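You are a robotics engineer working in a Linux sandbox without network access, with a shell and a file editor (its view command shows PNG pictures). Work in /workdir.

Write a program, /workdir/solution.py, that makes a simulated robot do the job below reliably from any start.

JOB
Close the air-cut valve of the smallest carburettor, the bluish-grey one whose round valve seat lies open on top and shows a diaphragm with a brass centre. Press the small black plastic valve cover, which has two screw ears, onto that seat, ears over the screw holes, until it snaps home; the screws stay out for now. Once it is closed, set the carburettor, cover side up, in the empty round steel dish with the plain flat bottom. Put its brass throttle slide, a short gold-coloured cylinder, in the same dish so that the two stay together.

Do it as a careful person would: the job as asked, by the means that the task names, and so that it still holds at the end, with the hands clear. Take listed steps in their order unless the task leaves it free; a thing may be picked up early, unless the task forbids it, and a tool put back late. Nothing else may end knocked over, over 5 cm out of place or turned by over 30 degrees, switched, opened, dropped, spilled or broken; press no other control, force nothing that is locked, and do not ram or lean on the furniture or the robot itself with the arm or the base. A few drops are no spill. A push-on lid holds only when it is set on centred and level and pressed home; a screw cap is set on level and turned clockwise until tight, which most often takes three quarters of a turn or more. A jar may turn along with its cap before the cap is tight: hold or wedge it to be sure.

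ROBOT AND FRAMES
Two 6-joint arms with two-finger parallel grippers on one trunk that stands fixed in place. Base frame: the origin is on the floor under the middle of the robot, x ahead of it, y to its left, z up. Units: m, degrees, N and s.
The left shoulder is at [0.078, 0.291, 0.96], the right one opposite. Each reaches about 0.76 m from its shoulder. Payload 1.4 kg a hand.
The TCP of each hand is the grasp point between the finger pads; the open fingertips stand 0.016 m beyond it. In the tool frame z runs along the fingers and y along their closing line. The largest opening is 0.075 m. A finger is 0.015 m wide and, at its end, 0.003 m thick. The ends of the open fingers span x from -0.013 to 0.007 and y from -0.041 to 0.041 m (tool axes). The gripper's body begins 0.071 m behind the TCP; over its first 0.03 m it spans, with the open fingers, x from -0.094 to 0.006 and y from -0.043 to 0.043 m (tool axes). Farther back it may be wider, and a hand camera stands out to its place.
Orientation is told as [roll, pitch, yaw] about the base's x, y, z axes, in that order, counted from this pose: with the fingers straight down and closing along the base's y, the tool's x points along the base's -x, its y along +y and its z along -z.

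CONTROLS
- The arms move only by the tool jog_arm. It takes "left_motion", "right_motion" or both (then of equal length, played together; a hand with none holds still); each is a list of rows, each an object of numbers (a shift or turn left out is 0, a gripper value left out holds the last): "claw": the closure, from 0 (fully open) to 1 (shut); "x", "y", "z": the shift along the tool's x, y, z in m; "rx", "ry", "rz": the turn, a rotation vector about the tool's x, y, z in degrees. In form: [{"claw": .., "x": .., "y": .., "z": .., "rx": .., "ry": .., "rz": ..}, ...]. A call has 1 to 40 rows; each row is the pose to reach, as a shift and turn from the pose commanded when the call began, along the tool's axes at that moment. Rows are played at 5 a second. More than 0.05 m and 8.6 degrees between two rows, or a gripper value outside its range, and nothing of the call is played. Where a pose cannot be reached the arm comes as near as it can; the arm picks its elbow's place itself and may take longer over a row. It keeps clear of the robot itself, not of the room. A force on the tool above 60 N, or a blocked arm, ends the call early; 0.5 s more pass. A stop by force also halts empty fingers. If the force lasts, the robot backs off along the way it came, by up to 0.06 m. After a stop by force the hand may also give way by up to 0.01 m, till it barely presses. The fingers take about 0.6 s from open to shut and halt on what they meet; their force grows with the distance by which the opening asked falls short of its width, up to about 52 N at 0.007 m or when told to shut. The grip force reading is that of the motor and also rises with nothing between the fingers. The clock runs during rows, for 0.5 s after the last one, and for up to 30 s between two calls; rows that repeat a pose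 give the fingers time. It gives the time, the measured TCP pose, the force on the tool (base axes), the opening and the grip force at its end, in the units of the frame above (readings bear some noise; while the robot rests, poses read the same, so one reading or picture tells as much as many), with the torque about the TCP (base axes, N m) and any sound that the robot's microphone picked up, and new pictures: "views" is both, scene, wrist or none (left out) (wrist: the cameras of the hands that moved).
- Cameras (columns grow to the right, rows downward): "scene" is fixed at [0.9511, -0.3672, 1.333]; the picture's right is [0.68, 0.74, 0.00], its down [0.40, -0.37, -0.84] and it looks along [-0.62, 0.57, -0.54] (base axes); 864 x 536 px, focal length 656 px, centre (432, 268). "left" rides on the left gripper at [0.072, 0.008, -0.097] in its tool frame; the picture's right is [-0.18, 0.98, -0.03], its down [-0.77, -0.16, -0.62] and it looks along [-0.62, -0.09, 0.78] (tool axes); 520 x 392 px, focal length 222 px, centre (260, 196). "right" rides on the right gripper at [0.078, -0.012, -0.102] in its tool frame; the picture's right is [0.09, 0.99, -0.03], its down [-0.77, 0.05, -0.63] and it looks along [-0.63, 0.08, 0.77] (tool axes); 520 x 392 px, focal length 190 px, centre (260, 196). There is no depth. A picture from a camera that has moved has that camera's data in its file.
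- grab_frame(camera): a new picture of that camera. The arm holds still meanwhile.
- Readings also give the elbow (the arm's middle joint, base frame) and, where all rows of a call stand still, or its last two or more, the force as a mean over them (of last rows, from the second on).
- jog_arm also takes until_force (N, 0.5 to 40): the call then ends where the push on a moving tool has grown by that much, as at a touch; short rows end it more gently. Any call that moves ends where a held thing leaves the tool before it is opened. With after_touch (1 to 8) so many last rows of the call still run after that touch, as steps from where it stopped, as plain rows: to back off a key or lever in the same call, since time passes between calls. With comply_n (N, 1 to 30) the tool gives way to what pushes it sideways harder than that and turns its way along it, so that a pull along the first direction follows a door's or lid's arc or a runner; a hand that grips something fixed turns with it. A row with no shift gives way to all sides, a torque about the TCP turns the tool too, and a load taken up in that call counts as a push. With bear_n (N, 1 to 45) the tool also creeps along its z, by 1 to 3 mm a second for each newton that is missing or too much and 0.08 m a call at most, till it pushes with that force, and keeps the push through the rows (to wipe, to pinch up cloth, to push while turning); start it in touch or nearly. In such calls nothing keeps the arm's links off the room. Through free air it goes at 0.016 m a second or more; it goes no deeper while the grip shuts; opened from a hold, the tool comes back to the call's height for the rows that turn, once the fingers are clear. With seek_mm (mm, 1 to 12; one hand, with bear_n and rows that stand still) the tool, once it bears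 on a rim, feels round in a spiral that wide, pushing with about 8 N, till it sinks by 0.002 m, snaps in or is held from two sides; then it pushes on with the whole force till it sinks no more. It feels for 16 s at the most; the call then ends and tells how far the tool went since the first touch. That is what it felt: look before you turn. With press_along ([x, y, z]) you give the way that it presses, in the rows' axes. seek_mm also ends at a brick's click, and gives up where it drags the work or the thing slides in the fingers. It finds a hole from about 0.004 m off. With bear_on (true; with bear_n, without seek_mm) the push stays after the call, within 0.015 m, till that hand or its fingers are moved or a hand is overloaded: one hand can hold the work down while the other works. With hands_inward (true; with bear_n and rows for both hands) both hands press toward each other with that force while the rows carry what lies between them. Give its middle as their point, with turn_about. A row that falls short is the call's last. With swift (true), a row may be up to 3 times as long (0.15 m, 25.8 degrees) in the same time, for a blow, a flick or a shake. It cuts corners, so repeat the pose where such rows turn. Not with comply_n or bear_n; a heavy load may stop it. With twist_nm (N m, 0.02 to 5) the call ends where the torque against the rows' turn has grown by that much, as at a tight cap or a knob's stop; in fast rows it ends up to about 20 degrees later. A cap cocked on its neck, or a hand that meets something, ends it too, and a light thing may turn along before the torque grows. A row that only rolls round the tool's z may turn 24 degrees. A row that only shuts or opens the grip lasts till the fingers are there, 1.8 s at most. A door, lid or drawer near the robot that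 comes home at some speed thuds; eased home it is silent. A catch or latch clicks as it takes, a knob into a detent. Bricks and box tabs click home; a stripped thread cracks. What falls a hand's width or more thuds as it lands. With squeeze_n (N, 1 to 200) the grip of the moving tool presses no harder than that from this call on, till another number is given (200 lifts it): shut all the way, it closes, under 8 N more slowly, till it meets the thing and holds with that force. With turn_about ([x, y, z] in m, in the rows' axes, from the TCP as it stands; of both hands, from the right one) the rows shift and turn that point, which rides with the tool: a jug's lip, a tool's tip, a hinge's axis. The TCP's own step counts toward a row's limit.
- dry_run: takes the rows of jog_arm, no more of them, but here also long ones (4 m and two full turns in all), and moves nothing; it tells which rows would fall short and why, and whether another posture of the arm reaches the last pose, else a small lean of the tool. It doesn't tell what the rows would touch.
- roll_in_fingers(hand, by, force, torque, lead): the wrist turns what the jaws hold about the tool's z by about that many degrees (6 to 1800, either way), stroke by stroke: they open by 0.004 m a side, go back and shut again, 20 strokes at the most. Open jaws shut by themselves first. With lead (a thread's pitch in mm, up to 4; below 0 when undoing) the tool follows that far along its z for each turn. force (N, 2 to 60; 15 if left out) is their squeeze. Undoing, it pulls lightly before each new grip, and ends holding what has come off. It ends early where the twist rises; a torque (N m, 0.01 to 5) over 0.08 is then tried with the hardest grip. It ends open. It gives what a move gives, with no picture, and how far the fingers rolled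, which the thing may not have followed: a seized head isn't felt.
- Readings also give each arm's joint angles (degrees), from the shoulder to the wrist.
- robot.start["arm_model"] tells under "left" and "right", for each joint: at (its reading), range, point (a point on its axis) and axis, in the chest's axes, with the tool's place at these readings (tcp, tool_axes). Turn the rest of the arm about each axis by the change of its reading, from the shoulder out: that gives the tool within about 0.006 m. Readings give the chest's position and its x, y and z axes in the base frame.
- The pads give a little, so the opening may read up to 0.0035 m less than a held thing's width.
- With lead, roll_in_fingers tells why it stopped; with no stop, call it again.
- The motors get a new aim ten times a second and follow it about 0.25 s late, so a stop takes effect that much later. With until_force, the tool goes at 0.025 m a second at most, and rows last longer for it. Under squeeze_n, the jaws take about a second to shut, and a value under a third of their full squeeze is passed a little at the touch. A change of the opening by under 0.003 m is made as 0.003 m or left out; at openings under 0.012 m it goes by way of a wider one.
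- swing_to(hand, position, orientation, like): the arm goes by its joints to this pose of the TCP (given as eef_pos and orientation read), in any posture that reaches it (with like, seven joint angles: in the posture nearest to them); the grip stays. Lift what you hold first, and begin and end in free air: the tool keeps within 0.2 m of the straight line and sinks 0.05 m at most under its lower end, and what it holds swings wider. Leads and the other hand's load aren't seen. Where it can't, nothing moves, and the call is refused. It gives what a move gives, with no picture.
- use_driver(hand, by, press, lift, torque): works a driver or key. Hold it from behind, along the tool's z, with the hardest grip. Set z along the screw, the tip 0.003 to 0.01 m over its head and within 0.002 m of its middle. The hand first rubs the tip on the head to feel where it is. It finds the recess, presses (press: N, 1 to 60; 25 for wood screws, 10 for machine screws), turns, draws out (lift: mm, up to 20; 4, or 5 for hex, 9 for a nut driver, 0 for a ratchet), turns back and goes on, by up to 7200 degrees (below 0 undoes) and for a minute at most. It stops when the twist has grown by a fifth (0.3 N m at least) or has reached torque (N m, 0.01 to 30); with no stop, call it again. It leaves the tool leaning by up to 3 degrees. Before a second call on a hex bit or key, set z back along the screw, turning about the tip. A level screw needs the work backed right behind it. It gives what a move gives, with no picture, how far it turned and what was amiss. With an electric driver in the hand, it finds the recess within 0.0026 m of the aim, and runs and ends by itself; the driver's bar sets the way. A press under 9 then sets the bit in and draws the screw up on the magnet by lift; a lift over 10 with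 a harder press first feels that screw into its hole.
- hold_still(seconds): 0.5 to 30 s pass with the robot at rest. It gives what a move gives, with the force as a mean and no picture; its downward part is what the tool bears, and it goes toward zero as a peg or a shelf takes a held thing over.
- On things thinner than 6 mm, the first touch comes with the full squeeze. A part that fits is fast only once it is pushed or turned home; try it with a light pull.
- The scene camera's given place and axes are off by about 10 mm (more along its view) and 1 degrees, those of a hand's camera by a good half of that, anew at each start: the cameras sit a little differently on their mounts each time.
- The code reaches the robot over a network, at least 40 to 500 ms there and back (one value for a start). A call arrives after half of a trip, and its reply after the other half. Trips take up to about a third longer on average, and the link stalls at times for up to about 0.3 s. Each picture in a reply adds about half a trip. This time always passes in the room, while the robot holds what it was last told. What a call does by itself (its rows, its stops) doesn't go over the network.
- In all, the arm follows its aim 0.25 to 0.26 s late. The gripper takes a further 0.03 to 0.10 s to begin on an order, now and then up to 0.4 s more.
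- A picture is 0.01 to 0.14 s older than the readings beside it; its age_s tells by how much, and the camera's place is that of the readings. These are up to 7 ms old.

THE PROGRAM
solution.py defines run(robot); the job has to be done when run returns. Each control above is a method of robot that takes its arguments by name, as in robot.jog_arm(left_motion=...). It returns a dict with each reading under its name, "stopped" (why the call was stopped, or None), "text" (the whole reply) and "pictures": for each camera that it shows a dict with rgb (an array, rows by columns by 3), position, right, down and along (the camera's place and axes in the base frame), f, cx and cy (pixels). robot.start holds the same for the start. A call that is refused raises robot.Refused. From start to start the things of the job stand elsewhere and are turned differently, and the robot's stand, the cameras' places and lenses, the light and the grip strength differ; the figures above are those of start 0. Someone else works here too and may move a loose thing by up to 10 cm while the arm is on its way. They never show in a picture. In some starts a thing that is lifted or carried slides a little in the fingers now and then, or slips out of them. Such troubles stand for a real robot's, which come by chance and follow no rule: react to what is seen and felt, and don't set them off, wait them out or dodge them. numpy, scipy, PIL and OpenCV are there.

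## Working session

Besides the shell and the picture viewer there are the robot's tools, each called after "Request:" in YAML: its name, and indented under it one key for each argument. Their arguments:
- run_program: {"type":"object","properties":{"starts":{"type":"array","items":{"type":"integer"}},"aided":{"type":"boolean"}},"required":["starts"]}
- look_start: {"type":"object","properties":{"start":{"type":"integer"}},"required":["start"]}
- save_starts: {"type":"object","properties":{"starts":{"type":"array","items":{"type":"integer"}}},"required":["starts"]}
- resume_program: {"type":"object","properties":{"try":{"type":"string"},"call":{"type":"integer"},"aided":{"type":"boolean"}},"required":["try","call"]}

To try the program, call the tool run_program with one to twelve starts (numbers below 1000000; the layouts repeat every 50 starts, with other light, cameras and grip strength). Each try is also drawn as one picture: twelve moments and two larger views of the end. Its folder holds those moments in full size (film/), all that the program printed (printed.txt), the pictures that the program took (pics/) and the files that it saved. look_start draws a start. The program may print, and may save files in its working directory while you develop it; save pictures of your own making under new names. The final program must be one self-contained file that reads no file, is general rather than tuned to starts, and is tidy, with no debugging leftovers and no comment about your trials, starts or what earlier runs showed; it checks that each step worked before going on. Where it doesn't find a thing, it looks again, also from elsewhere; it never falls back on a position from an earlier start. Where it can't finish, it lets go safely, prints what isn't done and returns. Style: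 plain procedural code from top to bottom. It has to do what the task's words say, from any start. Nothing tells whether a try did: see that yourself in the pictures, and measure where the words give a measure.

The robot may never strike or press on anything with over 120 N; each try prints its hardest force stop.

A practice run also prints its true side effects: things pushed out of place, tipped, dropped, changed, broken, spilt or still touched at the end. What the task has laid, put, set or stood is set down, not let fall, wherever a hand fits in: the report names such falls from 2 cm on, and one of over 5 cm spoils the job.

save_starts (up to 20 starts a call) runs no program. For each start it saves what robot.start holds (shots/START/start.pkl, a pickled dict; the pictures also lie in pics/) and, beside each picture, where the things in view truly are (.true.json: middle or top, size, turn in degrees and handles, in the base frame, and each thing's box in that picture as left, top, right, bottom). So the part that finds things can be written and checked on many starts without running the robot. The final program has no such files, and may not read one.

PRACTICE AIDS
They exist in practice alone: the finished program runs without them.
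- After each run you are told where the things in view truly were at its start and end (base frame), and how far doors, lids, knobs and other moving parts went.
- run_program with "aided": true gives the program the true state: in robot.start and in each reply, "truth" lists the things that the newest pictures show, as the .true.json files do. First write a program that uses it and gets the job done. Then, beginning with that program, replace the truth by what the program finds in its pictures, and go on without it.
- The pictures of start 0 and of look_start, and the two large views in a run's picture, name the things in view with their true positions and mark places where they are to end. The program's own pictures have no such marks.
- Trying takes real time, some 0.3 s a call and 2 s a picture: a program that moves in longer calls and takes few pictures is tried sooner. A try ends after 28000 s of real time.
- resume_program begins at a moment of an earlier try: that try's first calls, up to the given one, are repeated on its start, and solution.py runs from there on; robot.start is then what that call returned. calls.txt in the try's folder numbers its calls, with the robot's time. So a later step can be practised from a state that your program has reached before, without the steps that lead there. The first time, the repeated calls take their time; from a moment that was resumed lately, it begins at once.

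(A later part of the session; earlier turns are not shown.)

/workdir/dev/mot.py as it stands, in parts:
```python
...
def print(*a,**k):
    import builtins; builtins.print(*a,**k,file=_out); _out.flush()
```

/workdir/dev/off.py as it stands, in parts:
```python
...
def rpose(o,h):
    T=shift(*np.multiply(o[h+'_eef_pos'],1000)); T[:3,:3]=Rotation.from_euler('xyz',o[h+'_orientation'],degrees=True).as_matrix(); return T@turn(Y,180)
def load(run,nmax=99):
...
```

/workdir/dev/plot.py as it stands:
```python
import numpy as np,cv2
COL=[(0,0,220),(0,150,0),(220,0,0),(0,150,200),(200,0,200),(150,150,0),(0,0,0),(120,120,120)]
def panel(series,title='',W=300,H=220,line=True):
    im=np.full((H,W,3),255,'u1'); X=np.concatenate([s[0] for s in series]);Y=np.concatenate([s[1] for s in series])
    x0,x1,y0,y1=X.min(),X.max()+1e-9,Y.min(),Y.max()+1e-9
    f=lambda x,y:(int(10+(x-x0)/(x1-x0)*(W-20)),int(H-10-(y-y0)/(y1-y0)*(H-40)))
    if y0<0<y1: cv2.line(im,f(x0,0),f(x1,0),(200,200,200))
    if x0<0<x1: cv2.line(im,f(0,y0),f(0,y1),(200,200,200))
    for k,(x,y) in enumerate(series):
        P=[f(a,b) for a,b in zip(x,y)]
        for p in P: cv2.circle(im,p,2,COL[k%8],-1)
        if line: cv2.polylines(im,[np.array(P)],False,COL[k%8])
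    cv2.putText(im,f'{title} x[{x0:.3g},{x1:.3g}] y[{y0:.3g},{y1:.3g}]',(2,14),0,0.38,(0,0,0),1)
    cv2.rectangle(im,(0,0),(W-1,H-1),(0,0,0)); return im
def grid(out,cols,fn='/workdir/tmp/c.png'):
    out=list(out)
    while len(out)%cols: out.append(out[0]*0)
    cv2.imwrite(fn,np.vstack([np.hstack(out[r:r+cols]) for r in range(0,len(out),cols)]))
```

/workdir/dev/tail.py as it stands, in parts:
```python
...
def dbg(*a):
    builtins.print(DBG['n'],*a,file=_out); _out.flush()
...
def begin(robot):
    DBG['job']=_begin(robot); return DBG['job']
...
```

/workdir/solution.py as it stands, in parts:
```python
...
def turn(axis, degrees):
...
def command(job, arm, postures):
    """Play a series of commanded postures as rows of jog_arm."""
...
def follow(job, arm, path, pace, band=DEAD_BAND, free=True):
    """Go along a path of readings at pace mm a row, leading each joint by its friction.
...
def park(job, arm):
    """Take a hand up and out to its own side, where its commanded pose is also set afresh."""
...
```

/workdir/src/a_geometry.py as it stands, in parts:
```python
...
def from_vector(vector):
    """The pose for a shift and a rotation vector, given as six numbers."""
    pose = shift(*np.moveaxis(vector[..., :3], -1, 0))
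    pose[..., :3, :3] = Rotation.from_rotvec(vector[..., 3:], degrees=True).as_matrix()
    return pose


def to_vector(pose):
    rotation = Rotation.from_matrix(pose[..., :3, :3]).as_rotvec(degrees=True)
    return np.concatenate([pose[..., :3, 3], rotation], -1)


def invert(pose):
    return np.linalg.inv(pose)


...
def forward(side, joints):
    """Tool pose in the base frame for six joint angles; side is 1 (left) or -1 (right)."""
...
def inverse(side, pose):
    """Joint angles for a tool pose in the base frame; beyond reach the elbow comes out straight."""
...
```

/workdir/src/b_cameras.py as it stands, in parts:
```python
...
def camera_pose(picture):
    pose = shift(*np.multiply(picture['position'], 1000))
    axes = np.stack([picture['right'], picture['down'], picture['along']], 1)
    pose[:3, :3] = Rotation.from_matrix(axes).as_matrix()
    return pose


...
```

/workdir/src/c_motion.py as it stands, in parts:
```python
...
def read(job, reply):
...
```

```bash
cd /workdir && cat > tmp/t.py <<'E'
exec(open('dev/off.py').read())
job,V,log=pickle.load(open('runs/015_start0/job.pkl','rb'))
cmd={h:rpose(log[0][2],h) for h in('left','right')}; prev={}
for i,(n,k,o) in enumerate(log):
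    for h,sd in (('left',1),('right',-1)):
        if n=='swing_to' and k['hand']==h: cmd[h]=rpose({h+'_eef_pos':k['position'],h+'_orientation':k['orientation']},h)
        if h+'_motion' in k and 'x' in k[h+'_motion'][-1]:
            r=k[h+'_motion'][-1]; cmd[h]=cmd[h]@from_vector(np.array([r['x']*1e3,r['y']*1e3,r['z']*1e3,r['rx'],r['ry'],r['rz']]))
            q=inverse(sd,rpose(o,h)); c=inverse(sd,cmd[h])
            if 56<i<79 or 109<i<121 or 144<i<164: print(i,h[0],len(k[h+'_motion']),o['t'],'c',c[:4],'q',q[:4],'c-q',c-q)
E
python tmp/t.py
```

```text
57 r 4 153.2 c [20.35 58.3  38.66 23.6 ] q [20.31 57.42 39.49 23.13] c-q [ 0.04  0.89 -0.83  0.47  0.23  0.12]
58 r 4 154.6 c [20.05 57.11 39.   23.77] q [20.19 57.37 39.16 23.56] c-q [-0.14 -0.26 -0.16  0.2  -0.27 -0.3 ]
59 r 4 156.1 c [19.97 56.88 39.37 23.3 ] q [20.13 57.3  39.29 23.49] c-q [-0.16 -0.42  0.07 -0.19 -0.12  0.03]
60 r 4 157.6 c [19.99 56.72 39.6  23.16] q [20.1  57.36 39.48 23.34] c-q [-0.11 -0.64  0.12 -0.18  0.04  0.12]
61 r 4 159.0 c [20.17 56.49 39.64 23.17] q [20.2  57.33 39.52 23.32] c-q [-0.03 -0.84  0.12 -0.15 -0.3  -0.05]
62 r 4 160.5 c [20.35 56.28 39.65 23.27] q [20.32 57.31 39.49 23.43] c-q [ 0.03 -1.03  0.16 -0.16 -0.39  0.12]
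63 r 4 162.0 c [20.43 56.09 39.69 23.19] q [20.33 57.06 39.76 23.21] c-q [ 0.1  -0.97 -0.07 -0.02 -0.4  -0.12]
64 r 4 163.4 c [20.43 56.37 39.48 23.46] q [20.32 57.22 39.58 23.34] c-q [ 0.11 -0.85 -0.1   0.12 -0.23  0.24]
65 r 4 164.9 c [20.43 56.16 39.45 23.34] q [20.31 56.99 39.79 23.36] c-q [ 0.12 -0.83 -0.34 -0.02  0.1   0.31]
66 r 4 166.4 c [20.43 56.67 39.21 23.23] q [20.3  56.99 39.82 23.2 ] c-q [ 0.13 -0.32 -0.61  0.02  0.21  0.33]
68 r 27 173.3 c [ 8.31 61.89 25.67 51.62] q [ 8.58 60.98 26.11 51.21] c-q [-0.27  0.91 -0.44  0.42  0.05  0.31]
69 r 6 175.2 c [ 8.28 62.6  26.05 51.7 ] q [ 8.46 62.28 26.11 51.73] c-q [-0.18  0.32 -0.06 -0.03 -0.18 -0.06]
70 r 5 176.9 c [ 8.82 61.4  26.33 51.19] q [ 8.73 62.18 25.9  51.51] c-q [ 0.1  -0.78  0.43 -0.32  0.19  0.19]
71 r 4 178.4 c [ 8.91 61.03 26.83 51.02] q [ 8.73 61.64 27.69 50.6 ] c-q [ 0.18 -0.6  -0.86  0.42 -0.12 -0.17]
72 r 5 180.0 c [ 8.93 62.   25.56 51.72] q [ 8.75 61.77 26.96 50.93] c-q [ 0.18  0.23 -1.39  0.79  0.13 -0.05]
73 r 4 181.5 c [ 8.94 61.82 25.03 52.08] q [ 8.79 61.82 25.18 51.96] c-q [ 0.16 -0.01 -0.15  0.13 -0.29  0.2 ]
74 r 5 183.2 c [ 8.92 61.17 26.25 51.46] q [ 8.82 61.53 26.6  51.42] c-q [ 0.11 -0.36 -0.35  0.04 -0.42 -0.09]
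75 r 4 184.6 c [ 8.61 61.88 26.05 51.38] q [ 8.68 61.79 26.56 51.18] c-q [-0.08  0.09 -0.51  0.19 -0.41  0.01]
76 r 4 186.1 c [ 8.55 61.5  25.91 51.65] q [ 8.58 61.77 25.75 51.69] c-q [-0.03 -0.27  0.16 -0.04 -0.29  0.46]
77 r 4 187.6 c [ 8.54 61.36 26.56 51.29] q [ 8.6  61.63 27.35 50.78] c-q [-0.07 -0.28 -0.79  0.51 -0.1   0.15]
78 r 4 189.1 c [ 8.52 61.79 25.63 51.82] q [ 8.62 61.78 25.71 51.86] c-q [-0.09  0.01 -0.08 -0.05 -0.36 -0.14]
110 l 14 254.1 c [-7.35 62.65 22.7  58.63] q [-7.52 61.35 23.6  57.67] c-q [ 0.17  1.3  -0.9   0.96  0.23  0.3 ]
111 l 6 255.9 c [-7.91 63.92 21.72 59.45] q [-7.77 63.15 22.3  59.04] c-q [-0.14  0.76 -0.58  0.42 -0.37 -0.3 ]
112 l 4 257.4 c [-8.06 62.72 22.06 58.94] q [-7.91 63.18 22.29 58.96] c-q [-0.14 -0.46 -0.23 -0.02 -0.18 -0.23]
113 l 4 258.9 c [-7.46 62.28 22.35 58.53] q [-7.62 62.87 23.04 58.24] c-q [ 0.16 -0.58 -0.69  0.29  0.31  0.05]
114 l 4 260.4 c [-7.44 62.16 21.92 58.95] q [-7.68 62.79 22.96 58.4 ] c-q [ 0.25 -0.63 -1.04  0.55  0.3  -0.18]
115 l 4 261.9 c [-7.41 62.1  21.57 59.05] q [-7.49 62.72 21.88 58.84] c-q [ 0.08 -0.62 -0.31  0.22  0.24  0.06]
116 l 4 263.4 c [-7.85 62.11 22.27 58.72] q [-7.74 62.22 23.38 58.12] c-q [-0.12 -0.11 -1.1   0.6  -0.03  0.14]
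117 l 4 264.9 c [-7.91 62.82 21.5  59.11] q [-7.78 62.27 22.21 58.61] c-q [-0.13  0.55 -0.71  0.5   0.18 -0.23]
118 l 5 266.5 c [-7.96 63.2  21.87 58.84] q [-7.81 62.46 22.45 58.3 ] c-q [-0.15  0.74 -0.58  0.54  0.14 -0.3 ]
119 l 4 268.0 c [-7.99 63.4  22.01 59.08] q [-7.87 63.67 20.44 60.01] c-q [-0.12 -0.27  1.56 -0.93 -0.02 -0.35]
120 l 4 269.5 c [-7.8  62.45 24.15 57.61] q [-7.77 63.58 22.44 58.92] c-q [-0.03 -1.13  1.71 -1.31  0.06 -0.4 ]
146 l 12 316.6 c [-30.1   54.68  54.35  27.84] q [-29.92  53.73  55.14  28.15] c-q [-0.18  0.95 -0.78 -0.32 -0.48 -0.3 ]
148 l 4 318.9 c [-29.91  53.13  54.32  27.49] q [-29.9   53.7   54.67  27.24] c-q [-0.01 -0.57 -0.35  0.25  0.19 -0.28]
149 l 5 320.5 c [-29.72  52.99  54.71  28.  ] q [-29.79  53.75  54.65  28.03] c-q [ 0.06 -0.76  0.06 -0.03  0.1  -0.07]
150 l 4 322.0 c [-29.54  52.79  55.13  27.54] q [-29.65  53.64  55.2   27.46] c-q [ 0.11 -0.85 -0.07  0.08 -0.24 -0.15]
151 l 4 323.5 c [-29.46  52.7   54.85  27.95] q [-29.6   53.56  55.29  27.36] c-q [ 0.14 -0.86 -0.44  0.6   0.16  0.38]
152 l 4 324.9 c [-29.66  52.69  54.65  28.35] q [-29.6   53.47  54.64  28.24] c-q [-0.07 -0.78  0.01  0.11 -0.03  0.13]
153 l 4 326.4 c [-29.91  53.03  55.08  27.9 ] q [-29.85  53.51  55.19  27.91] c-q [-0.06 -0.48 -0.11 -0.   -0.16 -0.21]
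154 l 4 327.9 c [-29.91  52.92  54.87  27.79] q [-29.87  53.42  55.31  27.68] c-q [-0.04 -0.5  -0.43  0.11  0.22 -0.26]
155 l 4 329.3 c [-29.92  53.4   54.66  28.06] q [-29.77  53.52  54.92  28.02] c-q [-0.15 -0.12 -0.26  0.04 -0.01 -0.4 ]
156 l 5 331.0 c [-30.16  53.97  55.09  27.31] q [-29.96  53.52  54.98  27.82] c-q [-0.2   0.45  0.11 -0.52 -0.35 -0.36]
157 l 6 332.9 c [-29.59  54.15  55.24  26.98] q [-29.7   53.49  55.1   27.19] c-q [ 0.12  0.66  0.14 -0.21  0.04  0.35]
158 l 7 335.0 c [-29.39  54.33  55.38  26.66] q [-29.62  53.63  54.92  27.16] c-q [ 0.23  0.7   0.47 -0.5   0.48  0.37]
159 l 8 337.3 c [-29.53  54.51  55.52  26.34] q [-29.55  53.76  55.34  26.68] c-q [ 0.02  0.76  0.18 -0.34  0.04  0.13]
160 l 8 339.6 c [-30.18  54.7   55.65  26.02] q [-29.96  53.92  55.49  26.23] c-q [-0.22  0.78  0.17 -0.2  -0.47 -0.34]
161 l 8 341.9 c [-29.75  54.88  55.78  25.71] q [-29.73  53.96  55.87  25.48] c-q [-0.03  0.92 -0.09  0.22 -0.43 -0.12]
162 l 8 344.1 c [-29.4   55.07  55.91  26.  ] q [-29.62  54.14  55.46  26.11] c-q [ 0.21  0.93  0.44 -0.11 -0.33  0.35]
163 l 9 346.6 c [-29.74  55.26  56.03  25.08] q [-29.77  54.09  55.56  25.97] c-q [ 0.03  1.17  0.47 -0.88 -0.01  0.06]
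```

```bash
cd /workdir && cat > tmp/t.py <<'E'
exec(open('dev/off.py').read())
def qread(o,h,s):
    a=o[h+'_joint angles']; return np.array([-s*a[0],a[1],a[3]-13.76,a[4],-s*(a[5]-90),-s*a[6]])
for run in ('012_start0','012_start14','012_start21'):
  log=pickle.load(open(f'runs/{run}/log.pkl','rb'))
  for h,sd in (('left',1),('right',-1)):
    D=[];M=[];M2=[]
    for n,k,o in log:
        if 't' in o: last=o
        if h in o['pictures']:
            F=forward(sd,qread(last,h,sd)); R=rpose(last,h); D.append(np.r_[(R-F)[:3,3],to_vector(invert(F)@R)[3:]]); C=camera_pose(o['pictures'][h])
            M.append(invert(F)@C); M2.append(invert(R)@C)
    print(run,h,'pose-fk',np.mean(D,0),np.std(D,0),'cam-fk',to_vector(invert(M[0])@np.array(M)).std(0),'cam-pose',to_vector(invert(M2[0])@np.array(M2)).std(0))
E
python tmp/t.py
```

```text
012_start0 left pose-fk [-0.11 -0.01 -0.08 -0.    0.02 -0.01] [0.22 0.34 0.35 0.05 0.07 0.05] cam-fk [0.24 0.21 0.22 0.06 0.04 0.03] cam-pose [0.17 0.16 0.11 0.03 0.04 0.02]
012_start0 right pose-fk [ 0.01 -0.06 -0.04  0.02  0.01  0.01] [0.2  0.33 0.33 0.05 0.05 0.05] cam-fk [0.27 0.22 0.16 0.04 0.04 0.03] cam-pose [0.18 0.17 0.15 0.04 0.04 0.03]
012_start14 left pose-fk [-0.02  0.12 -0.02  0.01  0.01 -0.01] [0.19 0.15 0.27 0.05 0.07 0.03] cam-fk [0.15 0.18 0.17 0.05 0.04 0.05] cam-pose [0.15 0.19 0.17 0.04 0.04 0.04]
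012_start14 right pose-fk [ 0.04 -0.11 -0.06  0.04 -0.    0.02] [0.27 0.36 0.26 0.04 0.04 0.05] cam-fk [0.25 0.27 0.25 0.07 0.04 0.05] cam-pose [0.17 0.2  0.12 0.06 0.03 0.03]
012_start21 left pose-fk [ 0.03  0.02  0.02 -0.    0.01 -0.01] [0.2  0.2  0.26 0.04 0.03 0.06] cam-fk [0.13 0.18 0.18 0.06 0.04 0.05] cam-pose [0.16 0.2  0.17 0.07 0.04 0.04]
012_start21 right pose-fk [-0.01  0.04 -0.06 -0.    0.    0.01] [0.25 0.21 0.25 0.05 0.05 0.06] cam-fk [0.16 0.22 0.25 0.07 0.07 0.04] cam-pose [0.17 0.11 0.1  0.05 0.06 0.04]
```

```bash
cd /workdir && cat > tmp/cq.py <<'E'
exec(open('dev/off.py').read())
def qread(o,h,s):
    a=o[h+'_joint angles']; return np.array([-s*a[0],a[1],a[3]-13.76,a[4],-s*(a[5]-90),-s*a[6]])
job,V,log=pickle.load(open(f'runs/{sys.argv[1]}/job.pkl','rb'))
cmd={h:rpose(log[0][2],h) for h in('left','right')}; prev={}
for i,(n,k,o) in enumerate(log):
    for h,sd in (('left',1),('right',-1)):
        if n=='swing_to' and k['hand']==h: cmd[h]=rpose({h+'_eef_pos':k['position'],h+'_orientation':k['orientation']},h)
        if h+'_motion' in k and 'x' in k[h+'_motion'][-1]:
            r=k[h+'_motion'][-1]; cmd[h]=cmd[h]@from_vector(np.array([r['x']*1e3,r['y']*1e3,r['z']*1e3,r['rx'],r['ry'],r['rz']]))
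            q=inverse(sd,rpose(o,h)); c=inverse(sd,cmd[h])
            if int(sys.argv[2])<=i<=int(sys.argv[3]): print(i,h[0],len(k[h+'_motion']),'c',c[:4],'q',qread(o,h,sd)[:4],'c-q',c-qread(o,h,sd),cmd[h][:3,3],(cmd[h]-rpose(o,h))[:3,3],o[h+'_wrist_force'])
E
python tmp/cq.py 015_start0 109 121; python tmp/cq.py 015_start0 68 79;python tmp/cq.py 015_start14 76 96
```

```text
110 l 14 c [-7.35 62.65 22.7  58.63] q [-7.5  61.3  23.74 57.6 ] c-q [ 0.15  1.35 -1.04  1.03  0.27  0.37] [613.97 228.45 862.97] [-2.43  1.55 -8.33] [2.1, -0.4, 1.9]
111 l 6 c [-7.91 63.92 21.72 59.45] q [-7.8  63.   22.54 58.9 ] c-q [-0.11  0.92 -0.82  0.55 -0.39 -0.29] [611.4  224.98 855.56] [-1.   -0.42 -4.44] [-1.0, 0.0, 0.9]
112 l 4 c [-8.06 62.72 22.06 58.94] q [-7.9  63.1  22.44 58.8 ] c-q [-0.16 -0.38 -0.38  0.14 -0.21 -0.27] [614.11 223.22 865.45] [ 1.51 -1.28  5.55] [5.3, -0.2, 0.2]
113 l 4 c [-7.46 62.28 22.35 58.53] q [-7.6  62.8  23.14 58.2 ] c-q [ 0.14 -0.52 -0.79  0.33  0.31  0.06] [616.07 227.31 868.39] [2.47 0.41 8.89] [6.7, -1.0, 0.3]
114 l 4 c [-7.44 62.16 21.92 58.95] q [-7.7  62.8  22.84 58.4 ] c-q [ 0.26 -0.64 -0.92  0.55  0.41 -0.13] [616.1  227.37 871.48] [ 2.8   1.07 10.98] [-7.8, 1.4, -2.7]
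115 l 4 c [-7.41 62.1  21.57 59.05] q [-7.5  62.7  21.94 58.8 ] c-q [ 0.09 -0.6  -0.37  0.25  0.19  0.01] [617.04 227.47 873.79] [ 1.24 -0.03  7.29] [7.3, -1.7, 0.0]
116 l 4 c [-7.85 62.11 22.27 58.72] q [-7.7  62.2  23.44 58.1 ] c-q [-0.15 -0.09 -1.17  0.62 -0.03  0.16] [615.54 224.62 870.26] [ 1.74 -1.18  6.36] [5.1, -0.7, 0.4]
117 l 4 c [-7.91 62.82 21.5  59.11] q [-7.8  62.2  22.24 58.6 ] c-q [-0.11  0.62 -0.74  0.51  0.11 -0.24] [615.36 223.1  867.32] [-0.64 -1.9  -1.88] [-5.0, 1.0, -1.5]
118 l 5 c [-7.96 63.2  21.87 58.84] q [-7.8  62.6  22.24 58.4 ] c-q [-0.16  0.6  -0.37  0.44  0.21 -0.32] [614.36 222.62 861.95] [-1.64 -1.88 -4.45] [1.3, -0.1, 0.9]
119 l 4 c [-7.99 63.4  22.01 59.08] q [-7.9  63.7  20.44 60.1 ] c-q [-0.09 -0.3   1.57 -1.02  0.   -0.39] [612.58 223.51 859.17] [-1.82 -1.09 -4.93] [-7.3, 1.5, 0.0]
120 l 4 c [-7.8  62.45 24.15 57.61] q [-7.7  63.6  22.44 58.9 ] c-q [-0.1  -1.15  1.71 -1.29 -0.   -0.44] [612.22 224.45 858.09] [ 0.62 -0.85  2.69] [4.9, 0.0, 1.2]
68 r 27 c [ 8.31 61.89 25.67 51.62] q [ 8.6  61.1  25.94 51.4 ] c-q [-0.29  0.79 -0.27  0.22  0.07  0.29] [ 671.25 -190.28  879.41] [-0.45 -3.18 -7.49] [4.3, 1.8, 0.9]
69 r 6 c [ 8.28 62.6  26.05 51.7 ] q [ 8.5  62.2  26.24 51.6 ] c-q [-0.22  0.4  -0.19  0.1  -0.19 -0.07] [ 667.63 -188.8   869.46] [ 0.03 -1.4  -2.84] [0.8, 0.1, 0.9]
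70 r 5 c [ 8.82 61.4  26.33 51.19] q [ 8.7  62.2  26.04 51.4 ] c-q [ 0.12 -0.8   0.29 -0.21  0.19  0.11] [ 670.09 -184.6   881.21] [0.79 0.6  6.01] [6.9, 1.0, 1.0]
71 r 4 c [ 8.91 61.03 26.83 51.02] q [ 8.7  61.7  27.54 50.7 ] c-q [ 0.21 -0.67 -0.71  0.32 -0.12 -0.2 ] [ 668.46 -181.95  882.18] [ 1.86  2.65 10.98] [2.4, 0.8, -1.1]
72 r 5 c [ 8.93 62.   25.56 51.72] q [ 8.8  61.8  27.04 50.9 ] c-q [ 0.13  0.2  -1.48  0.82  0.13 -0.04] [ 669.31 -183.25  878.56] [1.41 1.85 4.86] [-7.8, -1.7, -1.6]
73 r 4 c [ 8.94 61.82 25.03 52.08] q [ 8.8  61.8  25.24 51.9 ] c-q [ 0.14  0.02 -0.21  0.18 -0.27  0.16] [ 670.08 -181.56  883.53] [-0.32  2.54  0.93] [0.0, -0.3, 0.1]
74 r 5 c [ 8.92 61.17 26.25 51.46] q [ 8.8  61.7  26.44 51.5 ] c-q [ 0.12 -0.53 -0.19 -0.04 -0.36 -0.09] [ 668.64 -181.7   883.56] [1.04 2.6  6.06] [6.9, 0.9, 0.5]
75 r 4 c [ 8.61 61.88 26.05 51.38] q [ 8.6  61.7  26.74 51.1 ] c-q [ 0.01  0.18 -0.69  0.28 -0.3   0.03] [ 669.29 -184.66  877.69] [0.89 0.54 2.09] [-4.3, -1.6, -0.2]
76 r 4 c [ 8.55 61.5  25.91 51.65] q [ 8.6  61.7  25.84 51.7 ] c-q [-0.05 -0.2   0.07 -0.05 -0.39  0.39] [ 669.67 -185.31  882.16] [0.17 0.49 2.16] [-5.1, -0.4, -1.9]
77 r 4 c [ 8.54 61.36 26.56 51.29] q [ 8.6  61.6  27.44 50.7 ] c-q [-0.06 -0.24 -0.88  0.59 -0.06  0.13] [ 669.23 -186.5   880.11] [ 1.53 -0.2   7.01] [6.2, 1.1, 0.5]
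78 r 4 c [ 8.52 61.79 25.63 51.82] q [ 8.6  61.7  25.84 51.8 ] c-q [-0.08  0.09 -0.21  0.02 -0.35 -0.06] [ 669.61 -185.68  880.51] [0.31 0.12 0.61] [-6.2, -1.4, -0.9]
76 l 21 c [-32.56  56.97  34.09  63.63] q [-32.4   56.6   33.24  64.3 ] c-q [-0.16  0.37  0.85 -0.67 -0.34 -0.16] [546.69  65.98 869.75] [-1.51  0.08 -7.45] [-3.9, 3.5, -0.4]
77 l 4 c [-32.53  57.05  34.34  62.63] q [-32.4   56.6   34.34  63.  ] c-q [-0.13  0.45  0.   -0.37 -0.29  0.2 ] [548.68  64.86 868.38] [ 0.08 -0.74 -3.02] [-4.7, 4.4, -0.3]
78 l 5 c [-32.5   57.07  33.42  63.14] q [-32.4   56.7   34.14  62.7 ] c-q [-0.1   0.37 -0.72  0.44  0.   -0.48] [550.27  63.19 872.39] [ 0.57 -1.51  0.19] [-6.0, 4.7, -1.2]
79 l 4 c [-32.47  57.17  32.48  63.86] q [-32.3   56.9   32.14  64.2 ] c-q [-0.17  0.27  0.34 -0.34 -0.23 -0.17] [551.35  63.58 876.07] [-0.25 -0.22 -3.33] [-3.9, 3.9, -1.1]
80 l 5 c [-32.45  56.37  33.5   63.17] q [-32.4   56.7   33.04  63.3 ] c-q [-0.05 -0.33  0.46 -0.13 -0.16  0.38] [551.06  64.18 878.52] [-0.64  0.08  1.42] [2.8, 0.0, 0.6]
81 l 4 c [-32.42  57.07  33.54  63.54] q [-32.3   56.9   33.34  63.6 ] c-q [-0.12  0.17  0.2  -0.06  0.14  0.08] [548.09  64.69 871.05] [-0.91 -0.71 -2.65] [0.1, 0.2, 1.3]
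82 l 4 c [-32.4   56.28  33.61  63.16] q [-32.3   56.9   33.64  63.4 ] c-q [-0.1  -0.62 -0.03 -0.24 -0.31 -0.26] [551.06  64.48 878.68] [ 1.86 -1.12  6.18] [-1.5, 2.4, -1.6]
83 l 4 c [-32.39  56.15  33.41  63.06] q [-32.4   56.6   34.14  62.8 ] c-q [ 0.01 -0.45 -0.73  0.26 -0.25 -0.3 ] [552.4   63.97 881.1 ] [ 2.4  -0.93  7.4 ] [-0.8, -0.4, -0.6]
84 l 4 c [-32.37  56.79  32.83  63.45] q [-32.3   56.6   33.54  63.1 ] c-q [-0.07  0.19 -0.71  0.35  0.02 -0.02] [551.7   63.42 877.59] [ 1.   -0.88  1.79] [-2.5, 1.2, 0.0]
85 l 4 c [-32.35  56.97  32.53  63.76] q [-32.4   56.7   33.04  63.4 ] c-q [ 0.05  0.27 -0.51  0.36 -0.01 -0.17] [552.04  64.42 877.61] [ 0.44  0.12 -0.19] [-2.9, 4.0, -1.2]
86 l 4 c [-32.34  56.46  33.15  63.45] q [-32.4   56.6   32.74  63.7 ] c-q [ 0.06 -0.14  0.41 -0.25  0.28  0.13] [551.14  64.18 878.94] [-0.66 -0.22 -0.66] [1.0, -0.8, 0.5]
88 l 32 c [-30.64  58.75  26.12  69.7 ] q [-30.9   58.6   26.34  69.7 ] c-q [ 0.26  0.15 -0.22 -0.    0.45  0.15] [500.26 -15.68 884.02] [1.36 0.22 0.42] [-1.8, 0.8, -0.9]
89 l 5 c [-31.26  57.42  25.6   69.13] q [-31.2   58.2   24.64  69.8 ] c-q [-0.06 -0.78  0.96 -0.67 -0.06 -0.11] [502.1  -22.04 898.85] [-0.4  -0.74  2.55] [-3.8, 1.2, -1.6]
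90 l 5 c [-31.34  57.33  26.9   68.89] q [-31.1   58.1   26.64  69.2 ] c-q [-0.24 -0.77  0.26 -0.31 -0.18 -0.02] [499.37 -20.48 892.92] [ 0.37 -1.78  5.42] [0.2, 1.5, -0.3]
91 l 4 c [-31.36  57.99  26.09  69.35] q [-31.2   58.1   26.44  69.3 ] c-q [-0.16 -0.11 -0.35  0.05  0.44 -0.24] [498.07 -22.01 891.17] [-0.73 -2.41  3.17] [-3.6, 3.1, -1.5]
92 l 4 c [-31.06  57.44  25.73  69.55] q [-31.1   58.    25.04  70.  ] c-q [ 0.04 -0.56  0.69 -0.45  0.24  0.17] [501.01 -20.48 897.94] [-0.49 -0.18  1.54] [4.0, -3.2, 0.6]
93 l 5 c [-30.84  58.31  26.67  69.18] q [-31.    58.1   26.24  69.6 ] c-q [ 0.16  0.21  0.43 -0.42 -0.15  0.19] [500.56 -16.12 885.06] [ 1.36  1.28 -3.64] [-3.1, 0.8, 0.0]
94 l 4 c [-30.84  58.43  25.91  69.52] q [-31.    58.2   25.44  69.7 ] c-q [ 0.16  0.23  0.47 -0.18 -0.2   0.23] [501.77 -16.64 887.55] [ 0.57  1.86 -4.15] [-0.6, -1.2, 0.7]
95 l 4 c [-30.83  57.73  26.27  69.21] q [-31.    58.2   25.54  69.7 ] c-q [ 0.17 -0.47  0.73 -0.49 -0.25 -0.17] [502.27 -16.74 892.25] [1.17 1.56 1.05] [1.0, -1.8, 0.2]
```

```bash
cd /workdir && cat > dev/x2.py <<'E'
def run(robot):
    job=begin(robot)
    for arm in job.arms: park(job,arm)
    arm=job.arms[1]; q=np.array([10,50,20,55,0,0.])
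    def show(t): dbg(t,DBG['last']['right_joint angles'],DBG['last']['right_eef_pos'],arm.command-arm.joints)
    follow(job,arm,np.linspace(arm.joints,q,20),25); show('go')
    for i in range(6): command(job,arm,np.array([q]*3)); show('same')
    for i in range(8): command(job,arm,np.array([q+[0,0,0,0,0,0.01*(i%2)]]*3)); show('tiny roll')
    for i in range(8): command(job,arm,np.array([q+[0.3*(i%2),0,0,0,0,0]]*3)); show('base')
    for i in range(8): command(job,arm,np.array([q+[0,0,0,0,1.0*(i%2),0]]*3)); show('side')
    for i in range(8): command(job,arm,np.array([q+[0,0,0,0,1.0*(i%2),0]]*12)); show('side long')
    for i in range(8):
        pose = forward(arm.side, q+[0,0,0,0,1.0*(i%2),0]) @ turn(Y, 180)
        read(job, job.robot.swing_to(hand=arm.name, position=(pose[:3, 3] / 1000).tolist(), like=DBG['last']['right_joint angles'],orientation=Rotation.from_matrix(pose[:3, :3]).as_euler('xyz', degrees=True).tolist())); arm.command=q+[0,0,0,0,1.0*(i%2),0]; show('swing')
    for i in list(range(10))+list(range(10,-1,-1)): command(job,arm,np.array([q+[0,0,0.15*i,0,0,0]]*3)); show('elbow %.2f'%(0.15*i))
E
cat src/[a-d]*.py dev/x2.py dev/tail.py > solution.py
```

```text
(no output)
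```

Request:
run_program:
  starts: [0]
  aided: true

```text
start 0: the program ran to its end; ended at 112 s after 72 calls; force stops 0; side effects: none; picture: runs/016_start0/film.png
truly, at the start (base frame, m): small carburettor middle [0.659, 0.021, 0.806], turned 163.0 degrees; steel parts dish middle [0.616, 0.284, 0.803], turned 144.0 degrees; brass throttle slide middle [0.542, 0.017, 0.791], turned 140.0 degrees; valve diaphragm middle [0.654, 0.056, 0.827]
truly, at the end (base frame, m): small carburettor middle [0.659, 0.021, 0.806], turned 163.0 degrees; steel parts dish middle [0.616, 0.284, 0.803], turned 144.0 degrees; brass throttle slide middle [0.542, 0.017, 0.791], turned 140.0 degrees; black valve cover middle [0.644, -0.132, 0.787], turned -109.0 degrees; valve diaphragm middle [0.654, 0.056, 0.827]; long paper towel middle [0.86, -0.469, 0.784], its own corners [[0.771, -0.387, 0.783], [0.751, -0.485, 0.783], [0.951, -0.508, 0.785], [0.887, -0.408, 0.785]], 100% lying open; paper offcut middle [0.938, -0.002, 0.804], its own corners [[0.906, 0.05, 0.798], [0.925, -0.049, 0.782], [0.951, -0.039, 0.801], [0.97, 0.036, 0.836]], 100% lying open; flat paper towel middle [0.911, -0.421, 0.783], its own corners [[0.842, -0.319, 0.783], [0.8, -0.501, 0.783], [0.975, -0.503, 0.791], [1.024, -0.356, 0.783]], 100% lying open; crumpled tissue middle [0.946, -0.425, 0.791]
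```

```bash
cd /workdir && cat runs/016_start0/out.txt
```

```text
5 go [10.3, 50.0, 0.0, 33.6, 55.7, 90.2, 0.4] [0.6332, -0.1963, 1.0061] [ 0.26  0.81 -0.21 -0.84 -0.01 -0.03]
6 same [10.0, 50.1, 0.0, 33.9, 55.1, 90.0, 0.2] [0.6355, -0.1983, 1.0049] [-0.13 -0.24  0.24 -0.24 -0.05 -0.17]
7 same [10.0, 50.1, 0.0, 33.9, 55.1, 90.0, 0.2] [0.6355, -0.1983, 1.0049] [-0.13 -0.24  0.24 -0.24 -0.05 -0.17]
8 same [10.0, 50.1, 0.0, 33.9, 55.1, 90.0, 0.2] [0.6355, -0.1983, 1.0049] [-0.13 -0.24  0.24 -0.24 -0.05 -0.17]
9 same [10.0, 50.1, 0.0, 33.9, 55.1, 90.0, 0.2] [0.6355, -0.1983, 1.0049] [-0.13 -0.24  0.24 -0.24 -0.05 -0.17]
10 same [10.0, 50.1, 0.0, 33.9, 55.1, 90.0, 0.2] [0.6355, -0.1983, 1.0049] [-0.13 -0.24  0.24 -0.24 -0.05 -0.17]
11 same [10.0, 50.1, 0.0, 33.9, 55.1, 90.0, 0.2] [0.6355, -0.1983, 1.0049] [-0.13 -0.24  0.24 -0.24 -0.05 -0.17]
12 tiny roll [10.0, 50.1, 0.0, 33.9, 55.1, 90.0, 0.2] [0.6355, -0.1983, 1.0049] [-0.13 -0.24  0.24 -0.24 -0.05 -0.17]
13 tiny roll [10.0, 50.1, 0.0, 33.8, 55.1, 90.0, 0.2] [0.6354, -0.1982, 1.0048] [-0.13 -0.17  0.09 -0.16 -0.05 -0.17]
14 tiny roll [10.0, 50.1, 0.0, 33.8, 55.1, 90.0, 0.2] [0.6354, -0.1982, 1.0048] [-0.13 -0.17  0.09 -0.16 -0.05 -0.18]
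15 tiny roll [10.0, 50.1, 0.0, 33.8, 55.1, 90.0, 0.2] [0.6354, -0.1982, 1.0048] [-0.13 -0.17  0.09 -0.16 -0.05 -0.17]
16 tiny roll [10.0, 50.1, 0.0, 33.8, 55.1, 90.0, 0.2] [0.6354, -0.1982, 1.0048] [-0.13 -0.17  0.09 -0.16 -0.05 -0.18]
17 tiny roll [10.0, 50.1, 0.0, 33.8, 55.1, 90.0, 0.1] [0.6355, -0.1986, 1.0048] [-0.13 -0.19  0.12 -0.17 -0.02 -0.13]
18 tiny roll [10.0, 50.1, 0.0, 33.8, 55.1, 90.0, 0.1] [0.6355, -0.1984, 1.0049] [-0.13 -0.23  0.22 -0.23 -0.04 -0.16]
19 tiny roll [10.0, 50.1, 0.0, 33.8, 55.1, 90.0, 0.1] [0.6355, -0.1984, 1.0049] [-0.13 -0.23  0.22 -0.23 -0.04 -0.15]
20 base [10.0, 50.1, 0.0, 33.8, 55.1, 90.0, 0.1] [0.6355, -0.1984, 1.0049] [-0.13 -0.23  0.22 -0.23 -0.04 -0.16]
21 base [10.2, 50.1, 0.0, 33.8, 55.1, 90.0, 0.2] [0.6351, -0.1965, 1.0048] [ 0.17 -0.17  0.09 -0.16 -0.03 -0.15]
22 base [10.0, 50.1, 0.0, 33.9, 55.0, 90.0, 0.1] [0.6355, -0.1981, 1.0048] [-0.13 -0.24  0.22 -0.22 -0.06 -0.18]
23 base [10.2, 50.1, 0.0, 34.8, 54.7, 90.0, 0.2] [0.6344, -0.1967, 1.0001] [ 0.17 -0.08 -0.96  0.3  -0.02 -0.15]
24 base [10.1, 50.1, 0.0, 34.2, 54.8, 90.1, 0.1] [0.6356, -0.1977, 1.003] [-0.13 -0.22 -0.2   0.08 -0.01 -0.13]
25 base [10.3, 50.1, 0.0, 34.2, 54.8, 90.1, 0.2] [0.6353, -0.1959, 1.0032] [ 0.17 -0.28 -0.05 -0.01 -0.07 -0.2 ]
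26 base [10.1, 50.0, 0.0, 34.5, 54.7, 90.1, 0.1] [0.6353, -0.1977, 1.0022] [-0.13 -0.14 -0.49  0.19 -0.02 -0.13]
27 base [10.3, 50.1, 0.0, 34.0, 55.0, 90.1, 0.2] [0.635, -0.1959, 1.0038] [ 0.15 -0.23  0.01 -0.12 -0.12 -0.14]
28 side [10.1, 50.1, 0.0, 34.5, 54.7, 90.1, 0.1] [0.6352, -0.1974, 1.002] [-0.15 -0.07 -0.66  0.3  -0.04 -0.16]
29 side [10.1, 50.0, 0.0, 34.9, 54.3, 90.6, 0.1] [0.6362, -0.1994, 1.0011] [-0.15 -0.01 -1.05  0.72  0.39 -0.13]
30 side [10.1, 50.0, 0.0, 34.7, 54.4, 90.1, 0.0] [0.6358, -0.1982, 1.0015] [-0.15  0.02 -1.01  0.65 -0.14 -0.05]
31 side [10.0, 50.0, 0.0, 33.5, 54.8, 90.6, 0.1] [0.6371, -0.1997, 1.0077] [-0.15 -0.05  0.25  0.16  0.42 -0.09]
32 side [10.0, 50.0, 0.0, 33.8, 54.7, 90.1, 0.0] [0.6368, -0.1989, 1.0058] [-0.11 -0.07 -0.06  0.29 -0.08  0.03]
33 side [10.1, 50.0, 0.0, 34.1, 54.6, 90.8, 0.0] [0.6367, -0.2002, 1.0047] [-0.11  0.09 -0.57  0.55  0.24  0.05]
34 side [10.0, 50.0, 0.0, 34.1, 54.6, 90.2, 0.0] [0.6363, -0.1985, 1.0047] [-0.11 -0.12 -0.14  0.22 -0.11 -0.01]
35 side [10.0, 50.1, 0.0, 33.4, 55.2, 90.7, 0.0] [0.6359, -0.2003, 1.0071] [-0.11  0.05  0.07 -0.06  0.36  0.07]
36 side long [10.1, 50.1, 0.0, 33.7, 55.0, 90.2, -0.1] [0.6357, -0.1984, 1.0059] [-0.11 -0.03 -0.01  0.   -0.22  0.09]
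37 side long [10.0, 50.3, 0.0, 32.7, 55.8, 90.8, -0.1] [0.6359, -0.2005, 1.0093] [-0.11 -0.44  1.51 -1.01  0.21  0.12]
38 side long [10.0, 49.9, 0.0, 34.4, 54.4, 90.1, -0.1] [0.6363, -0.1984, 1.0044] [-0.11  0.2  -0.84  0.71 -0.04  0.06]
39 side long [10.0, 50.0, 0.0, 33.5, 55.2, 90.7, -0.1] [0.6359, -0.2005, 1.0078] [-0.11  0.18 -0.06  0.04  0.25  0.06]
40 side long [10.0, 50.1, 0.0, 33.5, 55.2, 90.5, 0.0] [0.6358, -0.1999, 1.0067] [-0.11 -0.11  0.33 -0.26 -0.5  -0.  ]
41 side long [9.9, 50.1, 0.0, 33.5, 55.2, 90.6, 0.0] [0.6361, -0.2006, 1.0064] [-0.09 -0.15  0.33 -0.22  0.43  0.03]
42 side long [10.0, 50.1, 0.0, 33.5, 55.2, 90.0, 0.0] [0.6355, -0.1987, 1.0066] [-0.09 -0.04  0.17 -0.17  0.01  0.01]
43 side long [10.0, 50.1, 0.0, 33.5, 55.2, 90.6, 0.0] [0.6358, -0.2005, 1.0068] [-0.09 -0.07  0.28 -0.25  0.42  0.02]
44 swing [9.9, 50.3, 0.0, 32.3, 56.0, 90.0, -0.1] [0.6357, -0.1996, 1.0106] [-0.05 -0.45  1.8  -1.19 -0.04  0.07]
45 swing [10.0, 49.9, 0.0, 35.2, 54.2, 90.5, 0.0] [0.6355, -0.2004, 1.0] [-0.05 -0.06 -1.07  0.49  0.53  0.03]
46 swing [10.0, 50.2, 0.0, 32.4, 55.8, 90.4, 0.0] [0.6358, -0.1993, 1.0107] [-0.05 -0.28  1.46 -0.92 -0.43 -0.03]
47 swing [10.0, 50.2, 0.0, 32.5, 55.8, 90.6, 0.0] [0.6363, -0.2004, 1.0105] [-0.05 -0.42  1.67 -0.99  0.42  0.02]
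48 swing [10.1, 50.2, 0.0, 33.0, 55.6, 90.1, -0.1] [0.6354, -0.1976, 1.008] [-0.05 -0.41  1.21 -0.84 -0.16  0.05]
49 swing [10.0, 50.2, 0.0, 33.0, 55.5, 90.7, -0.1] [0.6358, -0.2004, 1.0077] [-0.05 -0.01  0.33 -0.26  0.24  0.05]
50 swing [10.0, 50.1, 0.0, 34.3, 54.7, 90.0, 0.0] [0.6358, -0.1986, 1.0025] [-0.05 -0.14 -0.47  0.27  0.01  0.01]
51 swing [10.0, 50.2, 0.0, 33.7, 55.2, 90.6, 0.0] [0.6357, -0.2004, 1.0049] [-0.05 -0.14  0.06 -0.16  0.41  0.01]
52 elbow 0.00 [10.0, 50.1, 0.0, 34.7, 54.4, 90.3, 0.0] [0.636, -0.1993, 1.0011] [-0.05 -0.16 -0.72  0.44 -0.3  -0.  ]
53 elbow 0.15 [10.0, 50.0, 0.0, 35.3, 54.2, 90.3, 0.0] [0.6354, -0.1995, 0.9981] [-0.05  0.03 -1.48  0.86 -0.29  0.01]
54 elbow 0.30 [10.0, 50.1, 0.0, 34.8, 54.9, 90.3, 0.0] [0.6341, -0.1996, 0.9995] [-0.05 -0.26 -0.31 -0.17 -0.3  -0.  ]
55 elbow 0.45 [10.0, 50.1, 0.0, 34.8, 54.9, 90.3, 0.0] [0.6341, -0.1996, 0.9995] [-0.05 -0.26 -0.16 -0.17 -0.3  -0.  ]
56 elbow 0.60 [10.0, 49.9, 0.0, 35.9, 54.2, 90.3, 0.0] [0.6341, -0.1992, 0.9955] [-0.05 -0.04 -1.28  0.68 -0.33 -0.04]
57 elbow 0.75 [10.0, 50.0, 0.0, 34.6, 55.3, 90.3, 0.0] [0.6329, -0.1996, 0.9998] [-0.05  0.1  -0.41 -0.08 -0.32 -0.02]
58 elbow 0.90 [10.0, 50.0, 0.0, 34.6, 55.2, 90.3, 0.0] [0.6333, -0.1998, 0.9999] [-0.05  0.13 -0.34  0.07 -0.3   0.  ]
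59 elbow 1.05 [10.0, 50.0, 0.0, 35.5, 54.7, 90.3, 0.0] [0.6331, -0.1993, 0.9956] [-0.05  0.01 -0.79  0.39 -0.34 -0.05]
60 elbow 1.20 [10.1, 50.0, 0.0, 35.5, 54.7, 90.3, 0.0] [0.6331, -0.1992, 0.9955] [-0.05  0.02 -0.68  0.42 -0.34 -0.05]
61 elbow 1.35 [10.1, 50.0, 0.0, 35.0, 55.2, 90.3, 0.0] [0.6322, -0.1996, 0.9979] [-0.05  0.11 -0.12 -0.08 -0.33 -0.03]
62 elbow 1.50 [10.0, 50.0, 0.0, 35.3, 55.1, 90.3, 0.0] [0.6323, -0.1996, 0.9964] [-0.05 -0.16  0.27 -0.24 -0.33 -0.03]
63 elbow 1.35 [10.0, 50.0, 0.0, 35.3, 55.1, 90.3, 0.0] [0.6324, -0.1999, 0.9963] [-0.05 -0.17  0.1  -0.23 -0.3  -0.  ]
64 elbow 1.20 [10.0, 50.1, 0.0, 34.6, 55.3, 90.3, 0.0] [0.6328, -0.1996, 1.0] [-0.05  0.12  0.06 -0.12 -0.32 -0.02]
65 elbow 1.05 [10.1, 50.0, 0.0, 34.6, 55.1, 90.4, 0.0] [0.6331, -0.1992, 1.0004] [-0.05  0.09  0.02 -0.09 -0.47 -0.08]
66 elbow 0.90 [10.1, 50.3, 0.0, 33.6, 55.8, 90.4, 0.0] [0.6336, -0.199, 1.0034] [-0.05 -0.33  1.25 -0.86 -0.4  -0.  ]
67 elbow 0.75 [10.1, 50.3, 0.0, 33.6, 55.6, 90.4, 0.0] [0.6343, -0.199, 1.0027] [-0.05 -0.32  0.87 -0.54 -0.39  0.01]
68 elbow 0.60 [10.0, 50.3, 0.0, 34.4, 54.9, 90.3, 0.0] [0.635, -0.1992, 0.9997] [-0.05 -0.34  0.09  0.01 -0.32 -0.02]
69 elbow 0.45 [10.0, 50.3, 0.0, 34.4, 54.9, 90.3, 0.0] [0.635, -0.1992, 0.9997] [-0.05 -0.34 -0.06  0.01 -0.32 -0.02]
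70 elbow 0.30 [10.0, 50.3, 0.0, 34.2, 55.1, 90.3, 0.0] [0.6349, -0.1994, 1.0006] [-0.05 -0.19 -0.33  0.08 -0.31 -0.01]
71 elbow 0.15 [10.0, 50.2, 0.0, 34.3, 54.8, 90.3, 0.0] [0.6356, -0.1993, 1.0016] [-0.05 -0.29 -0.16  0.06 -0.31 -0.01]
72 elbow 0.00 [10.0, 50.3, 0.0, 33.4, 55.3, 90.3, 0.0] [0.6355, -0.199, 1.0056] [-0.05 -0.32  0.57 -0.48 -0.33 -0.03]
72 cpu 0.209340007 sim 111.5
```

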